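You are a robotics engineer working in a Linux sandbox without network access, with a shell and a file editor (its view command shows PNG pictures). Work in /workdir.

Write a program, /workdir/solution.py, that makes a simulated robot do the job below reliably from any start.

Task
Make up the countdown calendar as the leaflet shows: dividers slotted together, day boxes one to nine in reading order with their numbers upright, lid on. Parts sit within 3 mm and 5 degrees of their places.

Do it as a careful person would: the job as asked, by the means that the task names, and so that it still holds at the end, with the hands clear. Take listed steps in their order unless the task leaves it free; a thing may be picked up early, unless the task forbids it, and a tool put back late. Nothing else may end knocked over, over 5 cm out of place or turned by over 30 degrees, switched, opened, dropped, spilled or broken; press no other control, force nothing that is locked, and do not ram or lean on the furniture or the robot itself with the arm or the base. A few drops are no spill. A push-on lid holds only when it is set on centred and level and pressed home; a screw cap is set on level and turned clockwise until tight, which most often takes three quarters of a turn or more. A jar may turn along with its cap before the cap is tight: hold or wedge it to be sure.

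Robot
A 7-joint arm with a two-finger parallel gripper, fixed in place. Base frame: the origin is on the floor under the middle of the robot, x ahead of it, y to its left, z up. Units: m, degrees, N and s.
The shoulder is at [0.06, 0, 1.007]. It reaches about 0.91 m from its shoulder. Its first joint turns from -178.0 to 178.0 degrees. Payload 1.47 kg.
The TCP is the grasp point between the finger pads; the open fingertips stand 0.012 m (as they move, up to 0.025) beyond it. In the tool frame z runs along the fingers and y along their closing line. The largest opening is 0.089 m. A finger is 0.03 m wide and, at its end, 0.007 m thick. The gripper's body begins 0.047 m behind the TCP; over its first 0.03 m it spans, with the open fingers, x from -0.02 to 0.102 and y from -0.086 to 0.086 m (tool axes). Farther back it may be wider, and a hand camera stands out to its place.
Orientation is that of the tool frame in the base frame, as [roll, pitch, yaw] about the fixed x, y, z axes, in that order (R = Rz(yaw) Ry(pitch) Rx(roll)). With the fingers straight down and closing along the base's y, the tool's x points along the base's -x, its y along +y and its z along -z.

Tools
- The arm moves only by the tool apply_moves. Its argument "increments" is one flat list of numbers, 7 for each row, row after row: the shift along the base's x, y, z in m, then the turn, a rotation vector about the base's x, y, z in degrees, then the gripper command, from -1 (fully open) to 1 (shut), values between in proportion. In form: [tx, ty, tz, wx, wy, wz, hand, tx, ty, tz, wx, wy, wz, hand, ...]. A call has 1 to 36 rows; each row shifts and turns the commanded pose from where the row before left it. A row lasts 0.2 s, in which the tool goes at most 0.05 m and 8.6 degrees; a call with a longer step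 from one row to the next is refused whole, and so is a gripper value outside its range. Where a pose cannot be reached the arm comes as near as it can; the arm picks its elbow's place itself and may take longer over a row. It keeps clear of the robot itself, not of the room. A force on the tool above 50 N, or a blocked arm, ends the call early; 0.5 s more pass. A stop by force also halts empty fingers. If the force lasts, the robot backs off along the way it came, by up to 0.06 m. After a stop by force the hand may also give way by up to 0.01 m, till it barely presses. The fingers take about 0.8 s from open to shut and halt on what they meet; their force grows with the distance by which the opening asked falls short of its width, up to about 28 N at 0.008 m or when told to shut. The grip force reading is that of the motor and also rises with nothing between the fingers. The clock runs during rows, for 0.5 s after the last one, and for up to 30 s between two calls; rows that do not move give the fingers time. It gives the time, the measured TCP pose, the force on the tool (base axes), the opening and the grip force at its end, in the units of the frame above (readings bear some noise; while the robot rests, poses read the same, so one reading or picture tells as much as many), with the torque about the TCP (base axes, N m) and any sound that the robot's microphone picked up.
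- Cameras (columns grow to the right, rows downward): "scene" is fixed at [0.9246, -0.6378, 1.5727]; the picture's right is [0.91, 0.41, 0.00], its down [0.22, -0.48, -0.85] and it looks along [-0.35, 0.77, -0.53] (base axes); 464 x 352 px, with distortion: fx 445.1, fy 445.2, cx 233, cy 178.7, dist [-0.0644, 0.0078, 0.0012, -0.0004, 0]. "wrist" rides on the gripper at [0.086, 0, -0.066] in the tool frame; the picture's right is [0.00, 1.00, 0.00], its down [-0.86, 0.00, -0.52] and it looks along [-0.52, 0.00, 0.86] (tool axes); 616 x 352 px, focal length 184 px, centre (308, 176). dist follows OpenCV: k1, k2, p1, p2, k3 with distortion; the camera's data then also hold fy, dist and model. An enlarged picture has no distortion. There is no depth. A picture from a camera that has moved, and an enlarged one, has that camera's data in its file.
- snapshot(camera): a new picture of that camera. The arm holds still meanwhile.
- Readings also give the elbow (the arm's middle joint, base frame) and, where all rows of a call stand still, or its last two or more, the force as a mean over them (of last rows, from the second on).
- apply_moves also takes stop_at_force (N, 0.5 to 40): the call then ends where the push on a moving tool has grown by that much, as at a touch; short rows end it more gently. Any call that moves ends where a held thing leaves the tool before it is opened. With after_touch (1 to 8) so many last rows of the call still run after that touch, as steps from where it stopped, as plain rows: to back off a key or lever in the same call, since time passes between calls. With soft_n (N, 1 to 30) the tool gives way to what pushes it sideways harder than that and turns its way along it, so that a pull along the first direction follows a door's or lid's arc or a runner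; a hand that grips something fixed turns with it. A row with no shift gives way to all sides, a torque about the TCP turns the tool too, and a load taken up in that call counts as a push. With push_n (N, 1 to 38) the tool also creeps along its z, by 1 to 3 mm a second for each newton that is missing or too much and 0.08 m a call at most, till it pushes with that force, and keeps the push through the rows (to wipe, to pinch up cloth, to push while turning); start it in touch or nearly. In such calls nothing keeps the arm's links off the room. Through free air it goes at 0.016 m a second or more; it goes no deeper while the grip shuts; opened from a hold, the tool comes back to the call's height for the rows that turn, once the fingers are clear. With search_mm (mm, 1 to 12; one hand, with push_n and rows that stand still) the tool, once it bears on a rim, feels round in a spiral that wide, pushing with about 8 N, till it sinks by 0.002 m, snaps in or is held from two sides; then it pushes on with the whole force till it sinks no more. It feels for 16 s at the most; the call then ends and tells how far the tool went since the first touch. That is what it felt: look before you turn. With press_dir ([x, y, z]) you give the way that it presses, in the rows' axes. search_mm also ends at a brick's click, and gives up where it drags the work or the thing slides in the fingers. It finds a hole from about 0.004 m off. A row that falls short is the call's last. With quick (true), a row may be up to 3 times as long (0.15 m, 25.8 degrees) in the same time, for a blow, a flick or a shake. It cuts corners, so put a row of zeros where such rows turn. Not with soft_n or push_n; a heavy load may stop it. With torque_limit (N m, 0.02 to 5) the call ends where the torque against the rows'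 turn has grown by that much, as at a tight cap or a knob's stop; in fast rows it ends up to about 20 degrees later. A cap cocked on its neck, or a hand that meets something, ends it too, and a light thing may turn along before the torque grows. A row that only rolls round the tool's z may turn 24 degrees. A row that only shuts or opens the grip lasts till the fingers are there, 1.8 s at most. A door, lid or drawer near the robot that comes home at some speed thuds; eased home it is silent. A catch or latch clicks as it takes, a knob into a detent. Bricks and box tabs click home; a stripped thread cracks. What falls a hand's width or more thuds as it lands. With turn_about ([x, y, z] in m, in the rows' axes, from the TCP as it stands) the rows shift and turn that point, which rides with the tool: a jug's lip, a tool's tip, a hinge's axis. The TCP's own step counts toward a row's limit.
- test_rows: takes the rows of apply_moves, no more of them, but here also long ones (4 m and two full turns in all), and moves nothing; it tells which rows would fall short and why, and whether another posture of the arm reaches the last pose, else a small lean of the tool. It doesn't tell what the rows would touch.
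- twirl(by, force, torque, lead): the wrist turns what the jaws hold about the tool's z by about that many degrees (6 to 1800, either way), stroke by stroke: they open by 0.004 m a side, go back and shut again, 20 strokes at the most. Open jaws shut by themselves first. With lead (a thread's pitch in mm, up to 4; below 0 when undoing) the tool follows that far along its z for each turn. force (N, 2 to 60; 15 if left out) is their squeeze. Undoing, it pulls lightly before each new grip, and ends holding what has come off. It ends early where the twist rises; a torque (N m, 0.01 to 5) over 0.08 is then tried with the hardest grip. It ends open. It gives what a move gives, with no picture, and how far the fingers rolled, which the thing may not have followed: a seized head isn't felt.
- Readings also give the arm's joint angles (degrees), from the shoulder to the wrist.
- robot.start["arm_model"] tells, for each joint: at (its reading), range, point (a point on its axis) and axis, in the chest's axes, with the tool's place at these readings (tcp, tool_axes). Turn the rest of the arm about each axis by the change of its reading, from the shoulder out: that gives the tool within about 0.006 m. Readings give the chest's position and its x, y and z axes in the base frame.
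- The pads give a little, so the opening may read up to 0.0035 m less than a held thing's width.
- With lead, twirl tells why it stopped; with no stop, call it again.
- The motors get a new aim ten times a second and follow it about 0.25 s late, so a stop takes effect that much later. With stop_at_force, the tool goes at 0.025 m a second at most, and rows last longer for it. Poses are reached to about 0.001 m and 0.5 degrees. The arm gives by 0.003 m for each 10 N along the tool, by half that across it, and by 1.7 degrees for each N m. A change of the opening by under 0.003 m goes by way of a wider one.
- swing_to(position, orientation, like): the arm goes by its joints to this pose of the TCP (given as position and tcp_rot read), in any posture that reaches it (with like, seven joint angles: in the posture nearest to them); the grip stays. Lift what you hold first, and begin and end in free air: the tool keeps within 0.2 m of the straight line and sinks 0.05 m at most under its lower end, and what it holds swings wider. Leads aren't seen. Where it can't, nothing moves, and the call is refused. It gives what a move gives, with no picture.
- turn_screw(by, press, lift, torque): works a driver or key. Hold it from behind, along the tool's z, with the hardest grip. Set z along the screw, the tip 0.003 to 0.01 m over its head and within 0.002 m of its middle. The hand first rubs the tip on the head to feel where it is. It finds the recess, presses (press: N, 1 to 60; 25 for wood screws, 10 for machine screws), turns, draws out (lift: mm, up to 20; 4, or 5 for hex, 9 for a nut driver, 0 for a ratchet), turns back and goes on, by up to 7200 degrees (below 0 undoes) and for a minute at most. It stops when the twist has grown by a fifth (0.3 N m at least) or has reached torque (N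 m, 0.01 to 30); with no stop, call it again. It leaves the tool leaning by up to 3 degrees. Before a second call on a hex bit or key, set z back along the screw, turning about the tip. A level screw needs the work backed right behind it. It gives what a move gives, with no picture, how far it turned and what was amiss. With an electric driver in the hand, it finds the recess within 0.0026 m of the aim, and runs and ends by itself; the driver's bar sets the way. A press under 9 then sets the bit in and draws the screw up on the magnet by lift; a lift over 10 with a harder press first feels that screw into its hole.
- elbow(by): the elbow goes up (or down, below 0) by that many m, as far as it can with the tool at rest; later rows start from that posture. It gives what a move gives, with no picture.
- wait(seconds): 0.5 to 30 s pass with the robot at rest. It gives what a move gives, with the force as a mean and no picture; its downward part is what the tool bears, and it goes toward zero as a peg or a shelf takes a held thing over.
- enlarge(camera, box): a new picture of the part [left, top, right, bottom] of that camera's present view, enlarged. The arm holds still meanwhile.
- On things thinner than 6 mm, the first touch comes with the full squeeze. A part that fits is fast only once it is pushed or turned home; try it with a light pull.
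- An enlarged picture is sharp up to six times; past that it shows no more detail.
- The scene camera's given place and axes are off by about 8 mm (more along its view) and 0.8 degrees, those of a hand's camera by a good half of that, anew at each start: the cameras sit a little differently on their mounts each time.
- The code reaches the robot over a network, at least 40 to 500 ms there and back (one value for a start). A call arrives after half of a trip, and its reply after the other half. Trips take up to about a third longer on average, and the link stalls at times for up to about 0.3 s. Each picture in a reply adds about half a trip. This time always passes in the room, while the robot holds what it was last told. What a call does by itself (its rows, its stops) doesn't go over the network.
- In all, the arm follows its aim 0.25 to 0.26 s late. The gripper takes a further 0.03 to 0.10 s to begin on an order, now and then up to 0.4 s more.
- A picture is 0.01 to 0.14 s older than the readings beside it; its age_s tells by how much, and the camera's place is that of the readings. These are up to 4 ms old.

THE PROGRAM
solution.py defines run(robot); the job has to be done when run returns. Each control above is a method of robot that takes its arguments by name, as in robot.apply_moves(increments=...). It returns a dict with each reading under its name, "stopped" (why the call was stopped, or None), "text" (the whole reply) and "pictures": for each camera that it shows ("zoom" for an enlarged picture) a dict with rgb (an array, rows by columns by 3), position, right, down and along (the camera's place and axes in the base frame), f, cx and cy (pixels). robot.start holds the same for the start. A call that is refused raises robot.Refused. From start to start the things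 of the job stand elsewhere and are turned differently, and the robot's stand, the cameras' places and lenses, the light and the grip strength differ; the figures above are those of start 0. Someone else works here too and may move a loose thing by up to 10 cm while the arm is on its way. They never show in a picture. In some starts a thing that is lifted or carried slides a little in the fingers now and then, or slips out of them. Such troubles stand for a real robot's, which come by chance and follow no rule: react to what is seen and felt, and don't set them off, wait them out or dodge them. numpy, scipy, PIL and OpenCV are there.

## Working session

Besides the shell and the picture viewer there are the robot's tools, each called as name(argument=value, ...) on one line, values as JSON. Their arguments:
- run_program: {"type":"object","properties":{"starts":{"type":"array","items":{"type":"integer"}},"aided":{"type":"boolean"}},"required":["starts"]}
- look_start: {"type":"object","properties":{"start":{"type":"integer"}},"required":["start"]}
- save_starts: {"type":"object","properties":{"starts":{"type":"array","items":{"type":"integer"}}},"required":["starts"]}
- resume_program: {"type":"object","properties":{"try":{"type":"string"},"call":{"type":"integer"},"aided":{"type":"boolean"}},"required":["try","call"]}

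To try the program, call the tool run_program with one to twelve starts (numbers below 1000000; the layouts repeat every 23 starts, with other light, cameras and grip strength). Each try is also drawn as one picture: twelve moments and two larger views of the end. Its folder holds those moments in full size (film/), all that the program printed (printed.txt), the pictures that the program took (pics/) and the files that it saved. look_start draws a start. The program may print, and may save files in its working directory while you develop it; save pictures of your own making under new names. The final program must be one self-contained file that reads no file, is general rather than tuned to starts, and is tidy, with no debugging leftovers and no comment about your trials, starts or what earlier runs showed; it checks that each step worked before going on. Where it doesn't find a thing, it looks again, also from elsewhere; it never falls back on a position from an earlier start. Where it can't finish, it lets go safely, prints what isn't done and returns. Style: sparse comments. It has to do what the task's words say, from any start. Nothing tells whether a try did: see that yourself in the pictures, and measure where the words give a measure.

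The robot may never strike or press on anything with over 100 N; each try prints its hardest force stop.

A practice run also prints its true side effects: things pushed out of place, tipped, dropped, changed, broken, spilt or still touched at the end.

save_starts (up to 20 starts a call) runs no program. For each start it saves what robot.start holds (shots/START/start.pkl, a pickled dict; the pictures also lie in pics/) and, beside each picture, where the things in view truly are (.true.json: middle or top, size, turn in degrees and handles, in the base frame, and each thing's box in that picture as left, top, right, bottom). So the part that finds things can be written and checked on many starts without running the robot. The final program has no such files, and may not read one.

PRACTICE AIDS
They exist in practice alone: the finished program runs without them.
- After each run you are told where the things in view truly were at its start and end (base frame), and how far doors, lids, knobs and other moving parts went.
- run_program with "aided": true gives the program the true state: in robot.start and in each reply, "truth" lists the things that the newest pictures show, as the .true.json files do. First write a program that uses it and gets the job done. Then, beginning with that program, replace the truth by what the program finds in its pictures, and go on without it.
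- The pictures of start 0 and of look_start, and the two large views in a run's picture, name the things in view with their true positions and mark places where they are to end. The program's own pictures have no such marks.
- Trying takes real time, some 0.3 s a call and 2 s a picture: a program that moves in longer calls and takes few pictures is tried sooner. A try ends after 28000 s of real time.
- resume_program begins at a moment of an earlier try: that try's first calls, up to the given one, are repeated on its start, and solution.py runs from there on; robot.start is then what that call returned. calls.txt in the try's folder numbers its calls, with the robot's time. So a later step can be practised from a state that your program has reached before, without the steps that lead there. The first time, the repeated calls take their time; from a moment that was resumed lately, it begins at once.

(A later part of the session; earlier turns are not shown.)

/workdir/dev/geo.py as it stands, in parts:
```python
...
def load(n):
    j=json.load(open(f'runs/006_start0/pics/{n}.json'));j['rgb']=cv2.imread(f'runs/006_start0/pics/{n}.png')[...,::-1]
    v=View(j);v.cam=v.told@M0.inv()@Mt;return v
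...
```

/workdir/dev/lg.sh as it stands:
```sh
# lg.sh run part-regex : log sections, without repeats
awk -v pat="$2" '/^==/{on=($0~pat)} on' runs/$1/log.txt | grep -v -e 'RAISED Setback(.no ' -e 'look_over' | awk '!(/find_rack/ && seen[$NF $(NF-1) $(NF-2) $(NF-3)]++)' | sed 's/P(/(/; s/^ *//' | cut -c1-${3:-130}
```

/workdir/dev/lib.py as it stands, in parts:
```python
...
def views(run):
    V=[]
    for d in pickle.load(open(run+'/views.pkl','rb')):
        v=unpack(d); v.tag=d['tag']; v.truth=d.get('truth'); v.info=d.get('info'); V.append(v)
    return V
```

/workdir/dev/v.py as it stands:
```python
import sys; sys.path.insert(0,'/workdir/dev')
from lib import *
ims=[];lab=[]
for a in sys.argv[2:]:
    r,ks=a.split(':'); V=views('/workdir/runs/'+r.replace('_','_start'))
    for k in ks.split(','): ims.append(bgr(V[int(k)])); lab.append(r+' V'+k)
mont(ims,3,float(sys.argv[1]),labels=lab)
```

run_program(starts=[6,9,13,18,19,20,22,4], aided=true)

```text
start 6: the program ran to its end; ended at 729 s after 357 calls; force stops 0; side effects: calendar lid is still touched; picture: runs/028_start6/film.png
truly, at the start (base frame, m): calendar case middle [0.354, 0.295, 0.779], turned -44.0 degrees; divider middle [0.258, 0.59, 0.771], turned -45.0 degrees; divider middle [0.315, 0.647, 0.771], turned -45.0 degrees; divider middle [0.23, 0.562, 0.771], turned -45.0 degrees; divider middle [0.286, 0.619, 0.771], turned -45.0 degrees; day box middle [0.232, 0.368, 0.77], turned -157.0 degrees; day box middle [0.007, 0.534, 0.768], turned 126.0 degrees; day box middle [0.624, 0.334, 0.77], turned -69.0 degrees; day box middle [0.171, 0.419, 0.77], turned 37.0 degrees; day box middle [0.569, 0.093, 0.77], turned -149.0 degrees; day box middle [0.512, 0.521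, 0.768], turned 88.0 degrees; day box middle [0.101, 0.559, 0.77], turned -48.0 degrees; day box middle [0.521, 0.36, 0.77], turned -166.0 degrees; day box middle [0.141, 0.699, 0.77], turned 126.0 degrees; calendar lid middle [0.706, 0.185, 0.76], turned 1.0 degrees
truly, at the end (base frame, m): calendar case middle [0.353, 0.294, 0.779], turned -44.0 degrees; divider middle [0.37, 0.312, 0.773], turned 136.0 degrees; divider middle [0.336, 0.276, 0.773], turned 136.0 degrees; divider middle [0.335, 0.31, 0.773], turned 46.0 degrees; divider middle [0.287, 0.619, 0.771], turned -45.0 degrees; day box middle [0.232, 0.368, 0.77], turned -157.0 degrees; day box middle [0.007, 0.534, 0.768], turned 126.0 degrees; day box middle [0.624, 0.334, 0.77], turned -69.0 degrees; day box middle [0.171, 0.419, 0.77], turned 37.0 degrees; day box middle [0.569, 0.093, 0.77], turned -149.0 degrees; day box middle [0.512, 0.521, 0.768], turned 88.0 degrees; day box middle [0.521, 0.36, 0.77], turned -166.0 degrees; calendar lid middle [0.371, 0.241, 1.0], turned 114.0 degrees; project board middle [0.378, 0.407, 0.744], turned -45.0 degrees
the brown divider has to be grasped anew
brown divider True
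brown divider True
the grey divider has to be grasped anew
the grey divider has to be grasped anew
grey divider True

start 9: the program ran to its end; ended at 1087 s after 458 calls; force stops 0; side effects: calendar lid is still touched; picture: runs/028_start9/film.png
truly, at the start (base frame, m): calendar case middle [0.397, 0.355, 0.779], turned -45.0 degrees; divider middle [0.263, 0.525, 0.771], turned -45.0 degrees; divider middle [0.32, 0.582, 0.771], turned -45.0 degrees; divider middle [0.235, 0.497, 0.771], turned -45.0 degrees; divider middle [0.292, 0.554, 0.771], turned -45.0 degrees; day box middle [0.314, 0.254, 0.77], turned -102.0 degrees; day box middle [0.138, 0.449, 0.77], turned -75.0 degrees; day box middle [0.609, 0.329, 0.77], turned -177.0 degrees; day box middle [0.215, 0.665, 0.77], turned -133.0 degrees; day box middle [0.548, -0.035, 0.77], turned -10.0 degrees; day box middle [0.356, 0.129, 0.769], turned -151.0 degrees; day box middle [0.163, 0.612, 0.77], turned 148.0 degrees; day box middle [0.589, 0.039, 0.77], turned -61.0 degrees; day box middle [0.026, 0.569, 0.767], turned -92.0 degrees; calendar lid middle [0.729, 0.205, 0.76], turned 57.0 degrees; project board middle [0.383, 0.341, 0.744], turned -45.0 degrees
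truly, at the end (base frame, m): calendar case middle [0.466, 0.295, 0.779], turned -44.0 degrees; divider middle [0.484, 0.313, 0.773], turned 136.0 degrees; divider middle [0.449, 0.276, 0.773], turned 136.0 degrees; divider middle [0.419, 0.407, 0.749], turned -125.0 degrees; day box middle [0.314, 0.254, 0.77], turned -102.0 degrees; day box middle [0.138, 0.449, 0.77], turned -75.0 degrees; day box middle [0.609, 0.329, 0.77], turned -177.0 degrees; day box middle [0.548, -0.035, 0.77], turned -10.0 degrees; day box middle [0.356, 0.129, 0.769], turned -151.0 degrees; day box middle [0.163, 0.612, 0.77], turned 148.0 degrees; day box middle [0.589, 0.039, 0.77], turned -61.0 degrees; day box middle [0.026, 0.569, 0.767], turned -92.0 degrees; calendar lid middle [0.435, 0.235, 0.997], turned 136.0 degrees; project board middle [0.383, 0.341, 0.744], turned -45.0 degrees; card stand middle [0.277, 0.539, 0.758], turned -45.0 degrees; leaflet middle [0.61, 0.591, 0.873], turned -36.0 degrees
the brown divider has to be grasped anew
brown divider True
brown divider True
the grasp of the grey divider failed
the grasp of the grey divider failed
the grasp of the grey divider failed
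the grasp of the grey divider failed
the grasp of the grey divider failed
the grasp of the grey divider failed
the grasp of the grey divider failed
the grasp of the grey divider failed
grey divider False

start 13: the program ran to its end; ended at 655 s after 351 calls; force stops 0; side effects: calendar lid is still touched; picture: runs/028_start13/film.png
truly, at the start (base frame, m): calendar case middle [0.428, 0.385, 0.779], turned -45.0 degrees; divider middle [0.293, 0.555, 0.771], turned -45.0 degrees; divider middle [0.35, 0.612, 0.771], turned -45.0 degrees; divider middle [0.265, 0.527, 0.771], turned -45.0 degrees; divider middle [0.322, 0.583, 0.771], turned -45.0 degrees; day box middle [0.454, 0.178, 0.77], turned 77.0 degrees; day box middle [0.107, 0.54, 0.77], turned 9.0 degrees; day box middle [0.54, 0.269, 0.77], turned -74.0 degrees; day box middle [0.307, 0.298, 0.77], turned 163.0 degrees; day box middle [0.617, 0.067, 0.77], turned 91.0 degrees; day box middle [0.615, 0.435, 0.762], turned -43.0 degrees; day box middle [0.152, 0.472, 0.77], turned -71.0 degrees; day box middle [0.381, 0.226, 0.77], turned -72.0 degrees; day box middle [0.376, 0.732, 0.762], turned -83.0 degrees; calendar lid middle [0.716, 0.178, 0.76], turned -134.0 degrees; project board middle [0.414, 0.371, 0.744], turned -45.0 degrees
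truly, at the end (base frame, m): calendar case middle [0.441, 0.404, 0.779], turned -36.0 degrees; divider middle [0.456, 0.424, 0.773], turned -36.0 degrees; divider middle [0.427, 0.383, 0.773], turned 144.0 degrees; divider middle [0.421, 0.418, 0.773], turned -126.0 degrees; divider middle [0.321, 0.584, 0.771], turned -45.0 degrees; day box middle [0.454, 0.178, 0.77], turned 77.0 degrees; day box middle [0.107, 0.54, 0.77], turned 9.0 degrees; day box middle [0.54, 0.269, 0.77], turned -74.0 degrees; day box middle [0.307, 0.298, 0.77], turned 163.0 degrees; day box middle [0.617, 0.067, 0.77], turned 91.0 degrees; day box middle [0.615, 0.435, 0.762], turned -43.0 degrees; day box middle [0.152, 0.472, 0.77], turned -71.0 degrees; day box middle [0.381, 0.226, 0.77], turned -72.0 degrees; day box middle [0.376, 0.732, 0.762], turned -83.0 degrees; calendar lid middle [0.428, 0.314, 1.045], turned 28.0 degrees; project board middle [0.414, 0.371, 0.744], turned -45.0 degrees
brown divider True
brown divider True
the fingers met something on their way to the grey divider
the grey divider has to be grasped anew
the grey divider has to be grasped anew
grey divider True

start 18: the program ran to its end; ended at 524 s after 268 calls; force stops 0; side effects: calendar lid is still touched; picture: runs/028_start18/film.png
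truly, at the start (base frame, m): calendar case middle [0.353, 0.567, 0.779], turned -39.0 degrees; divider middle [0.186, 0.663, 0.771], turned -44.0 degrees; divider middle [0.242, 0.72, 0.771], turned -44.0 degrees; divider middle [0.158, 0.634, 0.771], turned -44.0 degrees; divider middle [0.214, 0.691, 0.771], turned -44.0 degrees; day box middle [0.481, 0.42, 0.77], turned 176.0 degrees; day box middle [-0.011, 0.592, 0.77], turned -176.0 degrees; day box middle [0.415, 0.367, 0.77], turned -176.0 degrees; day box middle [0.03, 0.511, 0.768], turned -59.0 degrees; day box middle [0.294, 0.356, 0.77], turned 48.0 degrees; day box middle [0.167, 0.407, 0.77], turned -70.0 degrees; day box middle [0.001, 0.701, 0.77], turned 41.0 degrees; day box middle [0.506, 0.137, 0.77], turned 93.0 degrees; day box middle [0.116, 0.471, 0.77], turned 18.0 degrees; calendar lid middle [0.633, 0.309, 0.76], turned -83.0 degrees; project board middle [0.309, 0.48, 0.744], turned -44.0 degrees
truly, at the end (base frame, m): calendar case middle [0.354, 0.567, 0.779], turned -39.0 degrees; divider middle [0.369, 0.586, 0.773], turned 141.0 degrees; divider middle [0.338, 0.548, 0.773], turned -39.0 degrees; divider middle [0.335, 0.582, 0.773], turned -129.0 degrees; divider middle [0.214, 0.691, 0.771], turned -45.0 degrees; day box middle [0.481, 0.42, 0.77], turned 176.0 degrees; day box middle [-0.011, 0.592, 0.77], turned -176.0 degrees; day box middle [0.415, 0.367, 0.77], turned -176.0 degrees; day box middle [0.03, 0.511, 0.768], turned -59.0 degrees; day box middle [0.294, 0.356, 0.77], turned 48.0 degrees; day box middle [0.167, 0.407, 0.77], turned -70.0 degrees; day box middle [0.001, 0.701, 0.77], turned 41.0 degrees; day box middle [0.506, 0.137, 0.77], turned 93.0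 degrees; day box middle [0.116, 0.471, 0.77], turned 18.0 degrees; calendar lid middle [0.379, 0.454, 1.023], turned 11.0 degrees; project board middle [0.309, 0.48, 0.744], turned -44.0 degrees
the brown divider has to be grasped anew
brown divider True
brown divider True
grey divider True

start 19: the program ran to its end; ended at 526 s after 289 calls; force stops 0; side effects: calendar lid is still touched; picture: runs/028_start19/film.png
truly, at the start (base frame, m): calendar case middle [0.38, 0.391, 0.779], turned -131.0 degrees; divider middle [0.293, 0.626, 0.771], turned -45.0 degrees; divider middle [0.35, 0.682, 0.771], turned -45.0 degrees; divider middle [0.265, 0.598, 0.771], turned -45.0 degrees; divider middle [0.322, 0.654, 0.771], turned -45.0 degrees; day box middle [0.511, 0.199, 0.77], turned 87.0 degrees; day box middle [0.211, 0.422, 0.77], turned 69.0 degrees; day box middle [0.472, 0.489, 0.77], turned 104.0 degrees; day box middle [0.072, 0.666, 0.769], turned -163.0 degrees; day box middle [0.533, 0.076, 0.768], turned -126.0 degrees; day box middle [0.528, 0.327, 0.77], turned -28.0 degrees; day box middle [0.16, 0.684, 0.77], turned 43.0 degrees; day box middle [0.44, 0.245, 0.77], turned -120.0 degrees; day box middle [0.241, 0.762, 0.77], turned -82.0 degrees; calendar lid middle [0.72, 0.28, 0.76], turned -73.0 degrees; card stand middle [0.308, 0.64, 0.758], turned -45.0 degrees
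truly, at the end (base frame, m): calendar case middle [0.379, 0.391, 0.779], turned -131.0 degrees; divider middle [0.398, 0.374, 0.773], turned -131.0 degrees; divider middle [0.36, 0.407, 0.773], turned -131.0 degrees; divider middle [0.395, 0.41, 0.773], turned 139.0 degrees; divider middle [0.324, 0.655, 0.771], turned -45.0 degrees; day box middle [0.511, 0.199, 0.77], turned 87.0 degrees; day box middle [0.211, 0.422, 0.77], turned 69.0 degrees; day box middle [0.472, 0.489, 0.77], turned 104.0 degrees; day box middle [0.533, 0.076, 0.768], turned -126.0 degrees; day box middle [0.528, 0.327, 0.77], turned -28.0 degrees; day box middle [0.44, 0.245, 0.77], turned -120.0 degrees; day box middle [0.241, 0.762, 0.77], turned -82.0 degrees; calendar lid middle [0.414, 0.328, 1.065], turned 29.0 degrees; project board middle [0.414, 0.442, 0.744], turned -45.0 degrees
brown divider True
brown divider True
the grey divider has to be grasped anew
grey divider True

start 20: the program crashed; ended at 513 s after 249 calls; force stops 0; side effects: none; picture: runs/028_start20/film.png
truly, at the start (base frame, m): calendar case middle [0.445, 0.492, 0.779], turned -53.0 degrees; divider middle [0.258, 0.59, 0.771], turned -45.0 degrees; divider middle [0.315, 0.647, 0.771], turned -45.0 degrees; divider middle [0.23, 0.562, 0.771], turned -45.0 degrees; divider middle [0.286, 0.619, 0.771], turned -45.0 degrees; day box middle [0.538, 0.248, 0.77], turned 168.0 degrees; day box middle [0.071, 0.506, 0.77], turned -78.0 degrees; day box middle [0.243, 0.328, 0.77], turned -20.0 degrees; day box middle [0.016, 0.612, 0.768], turned -158.0 degrees; day box middle [0.317, 0.259, 0.77], turned 130.0 degrees; day box middle [0.631, 0.145, 0.77], turned -137.0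 degrees; day box middle [0.072, 0.679, 0.767], turned -55.0 degrees; day box middle [0.467, 0.317, 0.77], turned -28.0 degrees; day box middle [0.176, 0.687, 0.77], turned -18.0 degrees; calendar lid middle [0.714, 0.308, 0.76], turned 43.0 degrees; card stand middle [0.272, 0.605, 0.758], turned -45.0 degrees
truly, at the end (base frame, m): calendar case middle [0.445, 0.492, 0.779], turned -53.0 degrees; divider middle [0.466, 0.507, 0.773], turned -53.0 degrees; divider middle [0.426, 0.477, 0.773], turned -53.0 degrees; divider middle [0.43, 0.512, 0.773], turned -143.0 degrees; day box middle [0.538, 0.248, 0.77], turned 168.0 degrees; day box middle [0.243, 0.328, 0.77], turned -20.0 degrees; day box middle [0.016, 0.612, 0.768], turned -158.0 degrees; day box middle [0.317, 0.259, 0.77], turned 130.0 degrees; day box middle [0.631, 0.145, 0.77], turned -137.0 degrees; day box middle [0.072, 0.679, 0.767], turned -55.0 degrees; day box middle [0.467, 0.317, 0.77], turned -28.0 degrees; day box middle [0.176, 0.687, 0.77], turned -18.0 degrees; calendar lid middle [0.714, 0.308, 0.76], turned 43.0 degrees; project board middle [0.378, 0.407, 0.744], turned -45.0 degrees; leaflet middle [0.593, 0.692, 0.873], turned -37.0 degrees
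the brown divider has to be grasped anew
brown divider True
brown divider True
grey divider True
Traceback (most recent call last):
  File "solution.py", line 2351, in run
    _drop(job,part,-rng.uniform(0.10,0.14)); job.peak=job.board.p[2]+0.13
    ~~~~~^^^^^^^^^^^^^^^^^^^^^^^^^^^^^^^^^^
  File "solution.py", line 2315, in _drop
    job.pick(part)
    ~~~~~~~~^^^^^^
  File "solution.py", line 2330, in _pk2
    _pk(self,part)
    ~~~^^^^^^^^^^^
  File "solution.py", line 2223, in g
    try: r=f(self,*a,**k)
           ~^^^^^^^^^^^^^
  File "solution.py", line 2010, in pick
    raise Setback(f"the {part.name} is no longer where it was seen")
<run_path>.Setback: the lid is no longer where it was seen

start 22: the program ran to its end; ended at 711 s after 305 calls; force stops 0; side effects: calendar lid is still touched; picture: runs/028_start22/film.png
truly, at the start (base frame, m): calendar case middle [0.439, 0.402, 0.779], turned -44.0 degrees; divider middle [0.302, 0.569, 0.771], turned -44.0 degrees; divider middle [0.357, 0.627, 0.771], turned -44.0 degrees; divider middle [0.274, 0.54, 0.771], turned -44.0 degrees; divider middle [0.33, 0.598, 0.771], turned -44.0 degrees; day box middle [0.319, 0.336, 0.77], turned -11.0 degrees; day box middle [0.264, 0.729, 0.77], turned 82.0 degrees; day box middle [0.507, 0.161, 0.77], turned 119.0 degrees; day box middle [0.176, 0.391, 0.769], turned 157.0 degrees; day box middle [0.361, 0.208, 0.768], turned 160.0 degrees; day box middle [0.468, 0.554, 0.77], turned -124.0 degrees; day box middle [0.141, 0.691, 0.766], turned 141.0 degrees; day box middle [0.594, 0.073, 0.77], turned 122.0 degrees; day box middle [0.199, 0.657, 0.77], turned 137.0 degrees; calendar lid middle [0.759, 0.217, 0.76], turned -170.0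 degrees; project board middle [0.425, 0.387, 0.744], turned -44.0 degrees
truly, at the end (base frame, m): calendar case middle [0.439, 0.402, 0.779], turned -44.0 degrees; divider middle [0.457, 0.421, 0.773], turned 136.0 degrees; divider middle [0.422, 0.384, 0.773], turned -44.0 degrees; divider middle [0.401, 0.435, 0.808], turned -129.0 degrees; divider middle [0.33, 0.599, 0.771], turned -44.0 degrees; day box middle [0.319, 0.336, 0.77], turned -11.0 degrees; day box middle [0.264, 0.729, 0.77], turned 82.0 degrees; day box middle [0.507, 0.161, 0.77], turned 119.0 degrees; day box middle [0.176, 0.391, 0.769], turned 157.0 degrees; day box middle [0.361, 0.208, 0.768], turned 160.0 degrees; day box middle [0.468, 0.554, 0.77], turned -124.0 degrees; day box middle [0.141, 0.691, 0.766], turned 141.0 degrees; day box middle [0.594, 0.073, 0.77], turned 122.0 degrees; day box middle [0.199, 0.657, 0.77], turned 137.0 degrees; calendar lid middle [0.472, 0.329, 1.089], turned -66.0 degrees; project board middle [0.425, 0.387, 0.744], turned -44.0 degrees
brown divider True
brown divider True
the grey divider cannot be reached where it lies
the grey divider cannot be reached where it lies
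the grey divider cannot be reached where it lies
the grey divider cannot be reached where it lies
the grey divider cannot be reached where it lies
the grey divider cannot be reached where it lies
the grey divider cannot be reached where it lies
the grey divider cannot be reached where it lies
grey divider False

start 4: the program ran to its end; ended at 700 s after 324 calls; force stops 0; side effects: calendar lid is still touched; picture: runs/028_start4/film.png
truly, at the start (base frame, m): calendar case middle [0.525, 0.07, 0.779], turned -90.0 degrees; divider middle [0.55, 0.285, 0.771], turned -90.0 degrees; divider middle [0.63, 0.285, 0.771], turned -90.0 degrees; divider middle [0.51, 0.285, 0.771], turned -90.0 degrees; divider middle [0.59, 0.285, 0.771], turned -90.0 degrees; day box middle [0.332, -0.241, 0.768], turned 52.0 degrees; day box middle [0.339, 0.439, 0.77], turned -37.0 degrees; day box middle [0.679, -0.002, 0.768], turned -159.0 degrees; day box middle [0.387, -0.099, 0.77], turned 65.0 degrees; day box middle [0.328, 0.038, 0.768], turned 14.0 degrees; day box middle [0.648, -0.127, 0.77], turned 70.0 degrees; day box middle [0.372, 0.279, 0.77], turned -12.0 degrees; day box middle [0.426, -0.274, 0.77], turned -8.0 degrees; day box middle [0.449, 0.445, 0.77], turned 91.0 degrees; calendar lid middle [0.568, -0.271, 0.76], turned -26.0 degrees; project board middle [0.505, 0.07, 0.744], turned -90.0 degrees
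truly, at the end (base frame, m): calendar case middle [0.525, 0.07, 0.779], turned -90.0 degrees; divider middle [0.55, 0.071, 0.773], turned -90.0 degrees; divider middle [0.5, 0.071, 0.773], turned -90.0 degrees; divider middle [0.524, 0.096, 0.773], turned 180.0 degrees; divider middle [0.59, 0.285, 0.771], turned -90.0 degrees; day box middle [0.332, -0.241, 0.768], turned 52.0 degrees; day box middle [0.339, 0.439, 0.77], turned -37.0 degrees; day box middle [0.679, -0.002, 0.768], turned -159.0 degrees; day box middle [0.387, -0.099, 0.77], turned 65.0 degrees; day box middle [0.328, 0.038, 0.768], turned 14.0 degrees; day box middle [0.648, -0.127, 0.77], turned 70.0 degrees; day box middle [0.372, 0.279, 0.77], turned -12.0 degrees; day box middle [0.426, -0.274, 0.77], turned -8.0 degrees; day box middle [0.449, 0.445, 0.77], turned 91.0 degrees; calendar lid middle [0.525, -0.058, 1.011], turned 160.0 degrees; project board middle [0.505, 0.07, 0.744], turned -90.0 degrees
brown divider True
brown divider True
the grey divider has to be grasped anew
the grey divider has to be grasped anew
grey divider True
```

```bash
cd /workdir; F="grep -v -e ^confirm -e ^seated -e RAISED -e lies_flush -e ^find_rack"; sh dev/lg.sh 028_start9 'divider|dropped' 150 | $F | tail -42; echo; sh dev/lg.sh 028_start22 'divider|dropped' 150 | $F | tail -32 | head -12; echo; tail -8 runs/028_start20/log.txt | cut -c1-100 | head -3; grep -n -e 'locate' -e confirm runs/028_start20/log.txt | tail -3
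```

```text
choose_grasp 0 (0.0 0.0 5.5 y0.0 t0.0) 2
pick (0.4 -0.0 5.7 y-0.0 t0.1) open 1.9
lower bears: part (0.1 -25.6 -17.2 y180.0 t0.1) F [-0.8 1.6 2.4]
thread in off seat (-0.1 0.6 2.8 y-0.0 t0.1)
locate (234.6 497.1 787.4 y-45.0 t0.0) ERR [0.6 0.1 -0.6] yaw -0.0 tilt 0.0/0 sup 0.84 V34
choose_grasp 0 (0.0 0.0 5.5 y0.0 t0.0) 2
pick (0.3 -0.0 5.8 y0.0 t0.1) open 2.2
drop at row 7 of 17
== dropped 0.41
== grey divider call 195 view 36 t 446
measure ERR [-0.2 -0.2 0.4] yaw 0.2 tilt 87.5/90 moved [-0.0 0.2 -0.0] sup 0.87 V42
locate (367.7 411.8 750.2 y-86.8 t87.5) ERR [-0.2 -0.2 0.4] yaw 0.2 tilt 87.5/90 sup 0.87 V42 cpu14
choose_grasp 16.5 (-15.0 -21.9 -17.0 y0.0 t90.0) 34 tumbled slant 2 roll -34
!! 221 stopped in row 3: the held thing left the tool; the commanded pose is now the measured one open 0.004
measure ERR [0.1 0.0 0.4] yaw 0.2 tilt 88.0/90 moved [0.0 -0.5 -0.3] sup 0.81 V49
locate (384.1 412.9 750.0 y-86.8 t88.0) ERR [0.1 0.0 0.4] yaw 0.2 tilt 88.0/90 sup 0.81 V49 cpu14
choose_grasp 16.5 (-15.0 -21.9 -17.0 y0.0 t90.0) 34 tumbled slant 2 roll -36
!! 249 stopped in row 1: the held thing left the tool; the commanded pose is now the measured one open 0
measure ERR [-0.4 0.6 0.0] yaw 0.2 tilt 87.8/90 moved [-0.5 -0.1 -0.2] sup 0.90 V56
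locate (392.6 413.7 749.7 y-92.8 t87.8) ERR [-0.4 0.6 0.0] yaw 0.2 tilt 87.8/90 sup 0.90 V56 cpu13
choose_grasp 21 (-30.0 -21.9 -17.0 y0.0 t90.0) 34 tumbled slant 2 roll -30
measure ERR [-0.1 0.5 0.3] yaw 0.1 tilt 87.5/90 moved [-0.2 -0.1 -0.4] sup 0.89 V63
locate (400.7 413.2 750.0 y-97.9 t87.5) ERR [-0.1 0.5 0.3] yaw 0.1 tilt 87.5/90 sup 0.89 V63 cpu11
choose_grasp 16.5 (-15.0 -21.9 -17.0 y0.0 t90.0) 34 tumbled slant 2 roll -26
measure ERR [0.2 -0.2 0.3] yaw 0.4 tilt 89.1/90 moved [0.0 -0.4 -0.5] sup 0.85 V70
locate (408.7 411.7 749.6 y-103.6 t89.1) ERR [0.2 -0.2 0.3] yaw 0.4 tilt 89.1/90 sup 0.85 V70 cpu14
choose_grasp 16.5 (-15.0 -21.9 -17.0 y0.0 t90.0) 34 tumbled slant 1 roll -23
!! 332 stopped in row 2: the held thing left the tool; the commanded pose is now the measured one open 0.0036
measure ERR [-0.5 0.2 0.1] yaw 0.3 tilt 88.5/90 moved [-0.1 -0.5 -0.5] sup 0.87 V77
locate (415.6 409.7 749.6 y-108.7 t88.5) ERR [-0.5 0.2 0.1] yaw 0.3 tilt 88.5/90 sup 0.87 V77 cpu13
choose_grasp 21 (-30.0 -21.9 -17.0 y0.0 t90.0) 34 tumbled slant 2 roll -17
measure ERR [-0.7 -0.3 0.5] yaw 0.5 tilt 88.4/90 moved [-0.1 -0.5 0.0] sup 0.79 V84
locate (421.8 406.8 749.9 y-113.5 t88.4) ERR [-0.7 -0.3 0.5] yaw 0.5 tilt 88.4/90 sup 0.79 V84 cpu16
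choose_grasp 25.5 (-45.0 -21.9 -17.0 y0.0 t90.0) 34 tumbled slant 2 roll -13
measure ERR [-0.4 -0.1 0.0] yaw -0.1 tilt 88.1/90 moved [-0.0 -0.4 -0.1] sup 0.78 V91
locate (427.5 402.6 749.6 y-119.1 t88.1) ERR [-0.4 -0.1 0.0] yaw -0.1 tilt 88.1/90 sup 0.78 V91 cpu14
choose_grasp 25.5 (-45.0 -21.9 -17.0 y0.0 t90.0) 34 tumbled slant 2 roll -8
XX FAILED grey divider
locate (728.4 204.9 750.4 y56.7 t0.0) ERR [-0.6 -0.1 -0.1] yaw -0.3 tilt 0.0/0 sup 0.84 V95 cpu10
choose_grasp 0 (0.0 0.0 30.8 y135.0 t0.0) 22.8
pick (-0.2 0.2 30.5 y134.9 t0.0) open 22.3 cpu11
drop at row 4 of 11

locate (357.3 625.9 787.9 y-44.0 t0.0) ERR [0.3 -1.1 -0.1] yaw -0.0 tilt 0.0/0 sup 0.88 V21
choose_grasp 0 (0.0 0.0 5.5 y0.0 t0.0) 2
pick (0.4 0.0 5.2 y0.0 t0.1) open 1.8
lower bears: part (-0.3 -25.0 -20.1 y0.1 t0.0) F [-0.3 0.3 1.9]
thread in off seat (-0.3 0.0 -0.1 y0.1 t0.0)
locate (274.6 541.7 787.9 y-44.0 t0.0) ERR [0.6 0.7 -0.1] yaw -0.0 tilt 0.0/0 sup 0.91 V24
choose_grasp 0 (0.0 0.0 5.5 y0.0 t0.0) 2
pick (-0.4 -0.0 5.3 y0.0 t0.2) open 2
drop at row 15 of 17
== dropped 0.91
== grey divider call 142 view 26 t 283
measure ERR [0.7 -0.5 1.4] yaw 1.6 tilt 87.5/90 moved [0.1 -0.2 0.3] sup 0.76 V32

    ~~~^^^^^^^^^^^
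  File "solution.py", line 2223, in g
    try: r=f(self,*a,**k)
55:  confirm P(321.8 541.4 795.5 y104.4 t37.0) ERR [-0.2 -0.5 -1.1] yaw 4.4 tilt 37.0/36 sup 0.37 0.83 V37
63:  locate P(713.9 308.5 750.1 y43.2 t0.0) ERR [-0.1 0.5 -0.4] yaw 0.2 tilt 0.0/5 sup 0.69 V43 cpu10
65:  confirm None  sup 0.83 0.39 V44
```

```bash
cd /workdir && F="grep -v -e ^confirm -e ^seated -e lies_flush -e ^find_rack"; sh dev/lg.sh 028_start13 'divider|dropped' 150 | $F | tail -36
```

```text
thread in off seat (-0.1 0.5 0.3 y-0.1 t0.1)
locate (265.7 526.2 788.4 y-44.5 t0.0) ERR [-0.3 -0.8 0.4] yaw 0.5 tilt 0.0/0 sup 0.91 V30
choose_grasp 0 (0.0 0.0 5.5 y0.0 t0.0) 2
pick (0.0 -0.0 4.7 y0.0 t0.1) open 1.9
drop at row 6 of 15
== dropped 0.40
== grey divider call 163 view 32 t 303
measure ERR [-0.1 -0.5 1.0] yaw -8.9 tilt 79.9/78 moved [0.1 -0.1 -0.8] sup 0.84 V38
locate (299.1 475.0 771.0 y-102.9 t79.9) ERR [-0.1 -0.5 1.0] yaw -8.9 tilt 79.9/78 sup 0.84 V38 cpu12
choose_grasp 22.5 (-30.3 13.3 -17.0 y-140.0 t90.0) 34 tumbled slant 30 roll 154
pick RAISED Setback('the fingers met something on their way to the grey divider')
measure ERR [0.0 -0.4 0.9] yaw -9.5 tilt 78.0/78 moved [0.2 0.1 -1.1] sup 0.84 V45
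locate (298.4 474.9 771.5 y-102.5 t78.0) ERR [0.0 -0.4 0.9] yaw -9.5 tilt 78.0/78 sup 0.84 V45 cpu10
choose_grasp 34.5 (-56.9 18.7 -17.0 y30.0 t90.0) 34 tumbled slant 22 roll -29
pick (-57.7 20.8 -17.0 y30.4 t90.0) open 34 cpu16
in hand ERR [-0.1 0.4 1.3] yaw -9.4 tilt 78.0/78 V46
lower bears: part (76.7 -16.6 22.7 y-84.6 t89.9) F [0.7 -0.0 2.5]
put_aside done (76.2 -16.4 22.8 y-95.1 t89.9) slant 65 j7 -118 model -127
measure ERR [0.2 0.2 0.6] yaw 84.1 tilt 90.1/90 moved [-0.1 0.6 0.8] sup 0.77 V50
locate (493.3 346.3 833.6 y-119.4 t89.9) ERR [0.2 0.2 0.6] yaw 84.1 tilt 90.1/90 sup 0.77 V50
choose_grasp 25 (-10.8 0.0 8.1 y0.0 t25.0) 2 tumbled slant 65 roll -155
pick (-10.8 -0.0 7.7 y0.0 t25.1) open 1.9
in hand ERR [-0.3 0.5 1.0] yaw 85.3 tilt 90.0/90 V51
lower bears: part (36.8 -37.0 33.6 y-134.8 t0.1) F [-0.8 -0.2 2.7]
put_aside done (36.9 -36.9 33.6 y-134.8 t0.1) slant 25 j7 31.3 model 24.6
measure ERR [0.1 -0.5 1.1] yaw 0.4 tilt 0.2/0 moved [-0.8 -0.4 1.1] sup 0.86 V55
locate (448.0 351.5 845.1 y-170.6 t0.2) ERR [0.1 -0.5 1.1] yaw 0.4 tilt 0.2/0 sup 0.86 V55
choose_grasp 0 (0.0 0.0 10.5 y0.0 t0.0) 2 tumbled slant 0 roll 33
pick (0.6 0.0 10.8 y0.0 t0.1) open 2.2
in hand ERR [0.2 0.3 0.6] yaw -0.4 tilt 0.3/0 V56
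lower bears: part (-24.8 0.5 -19.1 y-90.0 t0.4) F [-2.0 -0.1 2.5]
thread in off seat (-0.5 0.2 0.9 y-0.0 t0.4)
locate (715.6 177.9 751.4 y46.0 t0.0) ERR [-0.4 -0.1 0.9] yaw 0.0 tilt 0.0/0 sup 0.75 V61 cpu10
choose_grasp 0 (0.0 0.0 30.8 y135.0 t0.0) 22.8
pick (-0.0 0.0 31.8 y134.9 t0.2) open 22.8 cpu10
drop at row 6 of 13
```

```bash
cd /workdir && cat > dev/moved.py <<'E'
import pickle,sys,glob,numpy as np
for f in sorted(glob.glob('/workdir/runs/%s/views.pkl'%sys.argv[1])):
    last=None
    for i,d in enumerate(pickle.load(open(f,'rb'))):
        for t in d['truth'] or []:
            if t['name']=='calendar case':
                now=np.array([*np.array(t['centre'][:2])*1e3,t['yaw']])
                if last is not None and (np.linalg.norm((now-last)[:2])>3 or abs(now[2]-last[2])>1.5): print(f.split('/')[-2],'V%d..%d'%(k,i),d['tag'],d['info']['part'],'call',c,d['info']['call'],now-last)
                last=now; k=i; c=d['info']['call']
E
python dev/moved.py '028*'; python dev/moved.py '027*'; sh dev/lg.sh 028_start9 'divider|dropped' 150 | grep -v -e ^confirm -e ^seated -e lies_flush -e ^find_rack | head -32
```

```text
028_start13 V19..20 sight brown divider call 68 70 [13. 19.  9.]
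028_start9 V11..12 pick/locate brown divider call 26 39 [ 68. -59.   1.]
== dropped 0.60
== brown divider call 36 view 12 t 90.2
label 0.906
find_label (465.4 296.0 809.6 y-44.4 t0.0)
find_case (465.4 296.0 809.6 y-44.4 t0.0)
measure ERR [-0.6 0.0 -0.3] yaw -29.8 tilt 92.2/90 moved [-0.4 -0.8 0.2] sup 0.86 V23
locate (430.2 326.2 793.1 y162.7 t87.8) ERR [-0.6 0.0 -0.3] yaw -29.8 tilt 92.2/90 sup 0.86 V23 cpu13
choose_grasp 24 (-15.3 16.3 -17.0 y-140.0 t90.0) 34 tumbled slant 11 roll 105
pick (-15.2 16.5 -17.0 y-139.8 t90.0) open 34 cpu18
in hand ERR [-0.0 0.5 0.3] yaw -29.8 tilt 92.4/90 V24
lower bears: part (16.5 -75.4 23.2 y-6.0 t89.9) F [-0.1 -0.4 2.7]
put_aside done (16.5 -75.4 23.2 y-6.0 t89.9) slant 44 j7 -1.8 model -7.05
measure ERR [0.1 0.1 -0.6] yaw -82.8 tilt 89.9/90 moved [-0.2 -0.3 -0.4] sup 0.88 V28
locate (424.7 230.6 832.4 y-35.8 t89.9) ERR [0.1 0.1 -0.6] yaw -82.8 tilt 89.9/90 sup 0.88 V28
choose_grasp 20 (-8.7 0.0 9.0 y0.0 t20.0) 2 tumbled slant 70 roll -158
pick (-8.1 -0.0 9.2 y-0.0 t20.2) open 2
in hand ERR [-0.6 0.6 -0.5] yaw -83.9 tilt 89.9/90 V29
lower bears: part (0.4 24.9 -20.0 y179.9 t0.1) F [0.1 0.1 2.1]
thread in off seat (-0.4 0.1 0.0 y-0.1 t0.1)
== brown divider call 137 view 31 t 319
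locate (318.1 581.9 787.4 y-44.5 t0.0) ERR [-0.9 0.9 -0.6] yaw 0.5 tilt 0.0/0 sup 0.90 V31
choose_grasp 0 (0.0 0.0 5.5 y0.0 t0.0) 2
pick (0.4 -0.0 5.7 y-0.0 t0.1) open 1.9
lower bears: part (0.1 -25.6 -17.2 y180.0 t0.1) F [-0.8 1.6 2.4]
thread in off seat (-0.1 0.6 2.8 y-0.0 t0.1)
locate (234.6 497.1 787.4 y-45.0 t0.0) ERR [0.6 0.1 -0.6] yaw -0.0 tilt 0.0/0 sup 0.84 V34
choose_grasp 0 (0.0 0.0 5.5 y0.0 t0.0) 2
pick (0.3 -0.0 5.8 y0.0 t0.1) open 2.2
drop at row 7 of 17
== dropped 0.41
== grey divider call 195 view 36 t 446
measure ERR [-0.2 -0.2 0.4] yaw 0.2 tilt 87.5/90 moved [-0.0 0.2 -0.0] sup 0.87 V42
```

```bash
cd /workdir && sed -n 38,72p runs/028_start13/calls.txt | cut -c1-190; sh dev/lg.sh 028_start13 'divider|dropped' 150 | head -16;  python dev/v.py 0.7 028_13:18,19,20 028_20:43,44 028_22:30
```

```text
38 77.7 s apply_moves
39 77.8 s enlarge
40 85.3 s apply_moves
41 85.3 s enlarge
42 89.8 s apply_moves
43 89.8 s enlarge
44 94.9 s apply_moves
45 95.0 s enlarge
46 105.4 s apply_moves
47 105.5 s enlarge
48 107.6 s apply_moves
49 107.6 s enlarge
50 109.7 s apply_moves
51 109.7 s enlarge
52 115.9 s apply_moves
53 117.5 s apply_moves
54 118.5 s apply_moves
55 119.4 s apply_moves
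56 120.4 s apply_moves
57 122.0 s apply_moves
58 123.0 s apply_moves
59 124.0 s apply_moves
60 124.9 s apply_moves
61 128.1 s apply_moves
62 129.1 s apply_moves
63 130.1 s apply_moves
64 131.0 s apply_moves
65 132.0 s apply_moves
66 133.8 s apply_moves
67 134.8 s apply_moves
68 134.8 s snapshot
69 140.4 s apply_moves
70 140.4 s snapshot
71 141.6 s apply_moves
72 145.7 s apply_moves
== dropped 0.97
== brown divider call 36 view 12 t 74.7
measure ERR [0.3 -0.2 0.9] yaw -0.8 tilt 21.2/21 moved [0.1 0.3 -1.0] sup 0.91 V18
locate (447.0 399.9 815.8 y-44.8 t21.2) ERR [0.3 -0.2 0.9] yaw -0.8 tilt 21.2/21 sup 0.91 V18 cpu10
choose_grasp 0 (0.0 0.0 10.5 y180.0 t0.0) 2 tumbled slant 21 roll 64
confirm (447.0 399.9 815.8 y-44.8 t21.2) ERR [0.3 -0.2 0.9] yaw -0.8 tilt 21.2/21 sup 0.40 0.91 V18
pick (-0.6 0.0 11.0 y-180.0 t0.0) open 2.1 cpu11
in hand ERR [-0.2 0.5 0.3] yaw -0.6 tilt 21.2/21 V19
label 0.758
find_label (440.7 403.5 810.5 y-36.0 t0.0)
find_case (440.7 403.5 810.5 y-36.0 t0.0)
lower bears: part (0.6 25.3 -19.9 y-0.1 t0.0) F [-0.6 -0.4 2.3]
thread in off seat (0.6 0.3 0.1 y-0.1 t0.0)
lies_flush True -2.4
seated True ERR [1.5 2.2 -64.8] yaw -0.0 tilt 0.0/0 sup 0.91 V26
== brown divider call 108 view 27 t 209
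```

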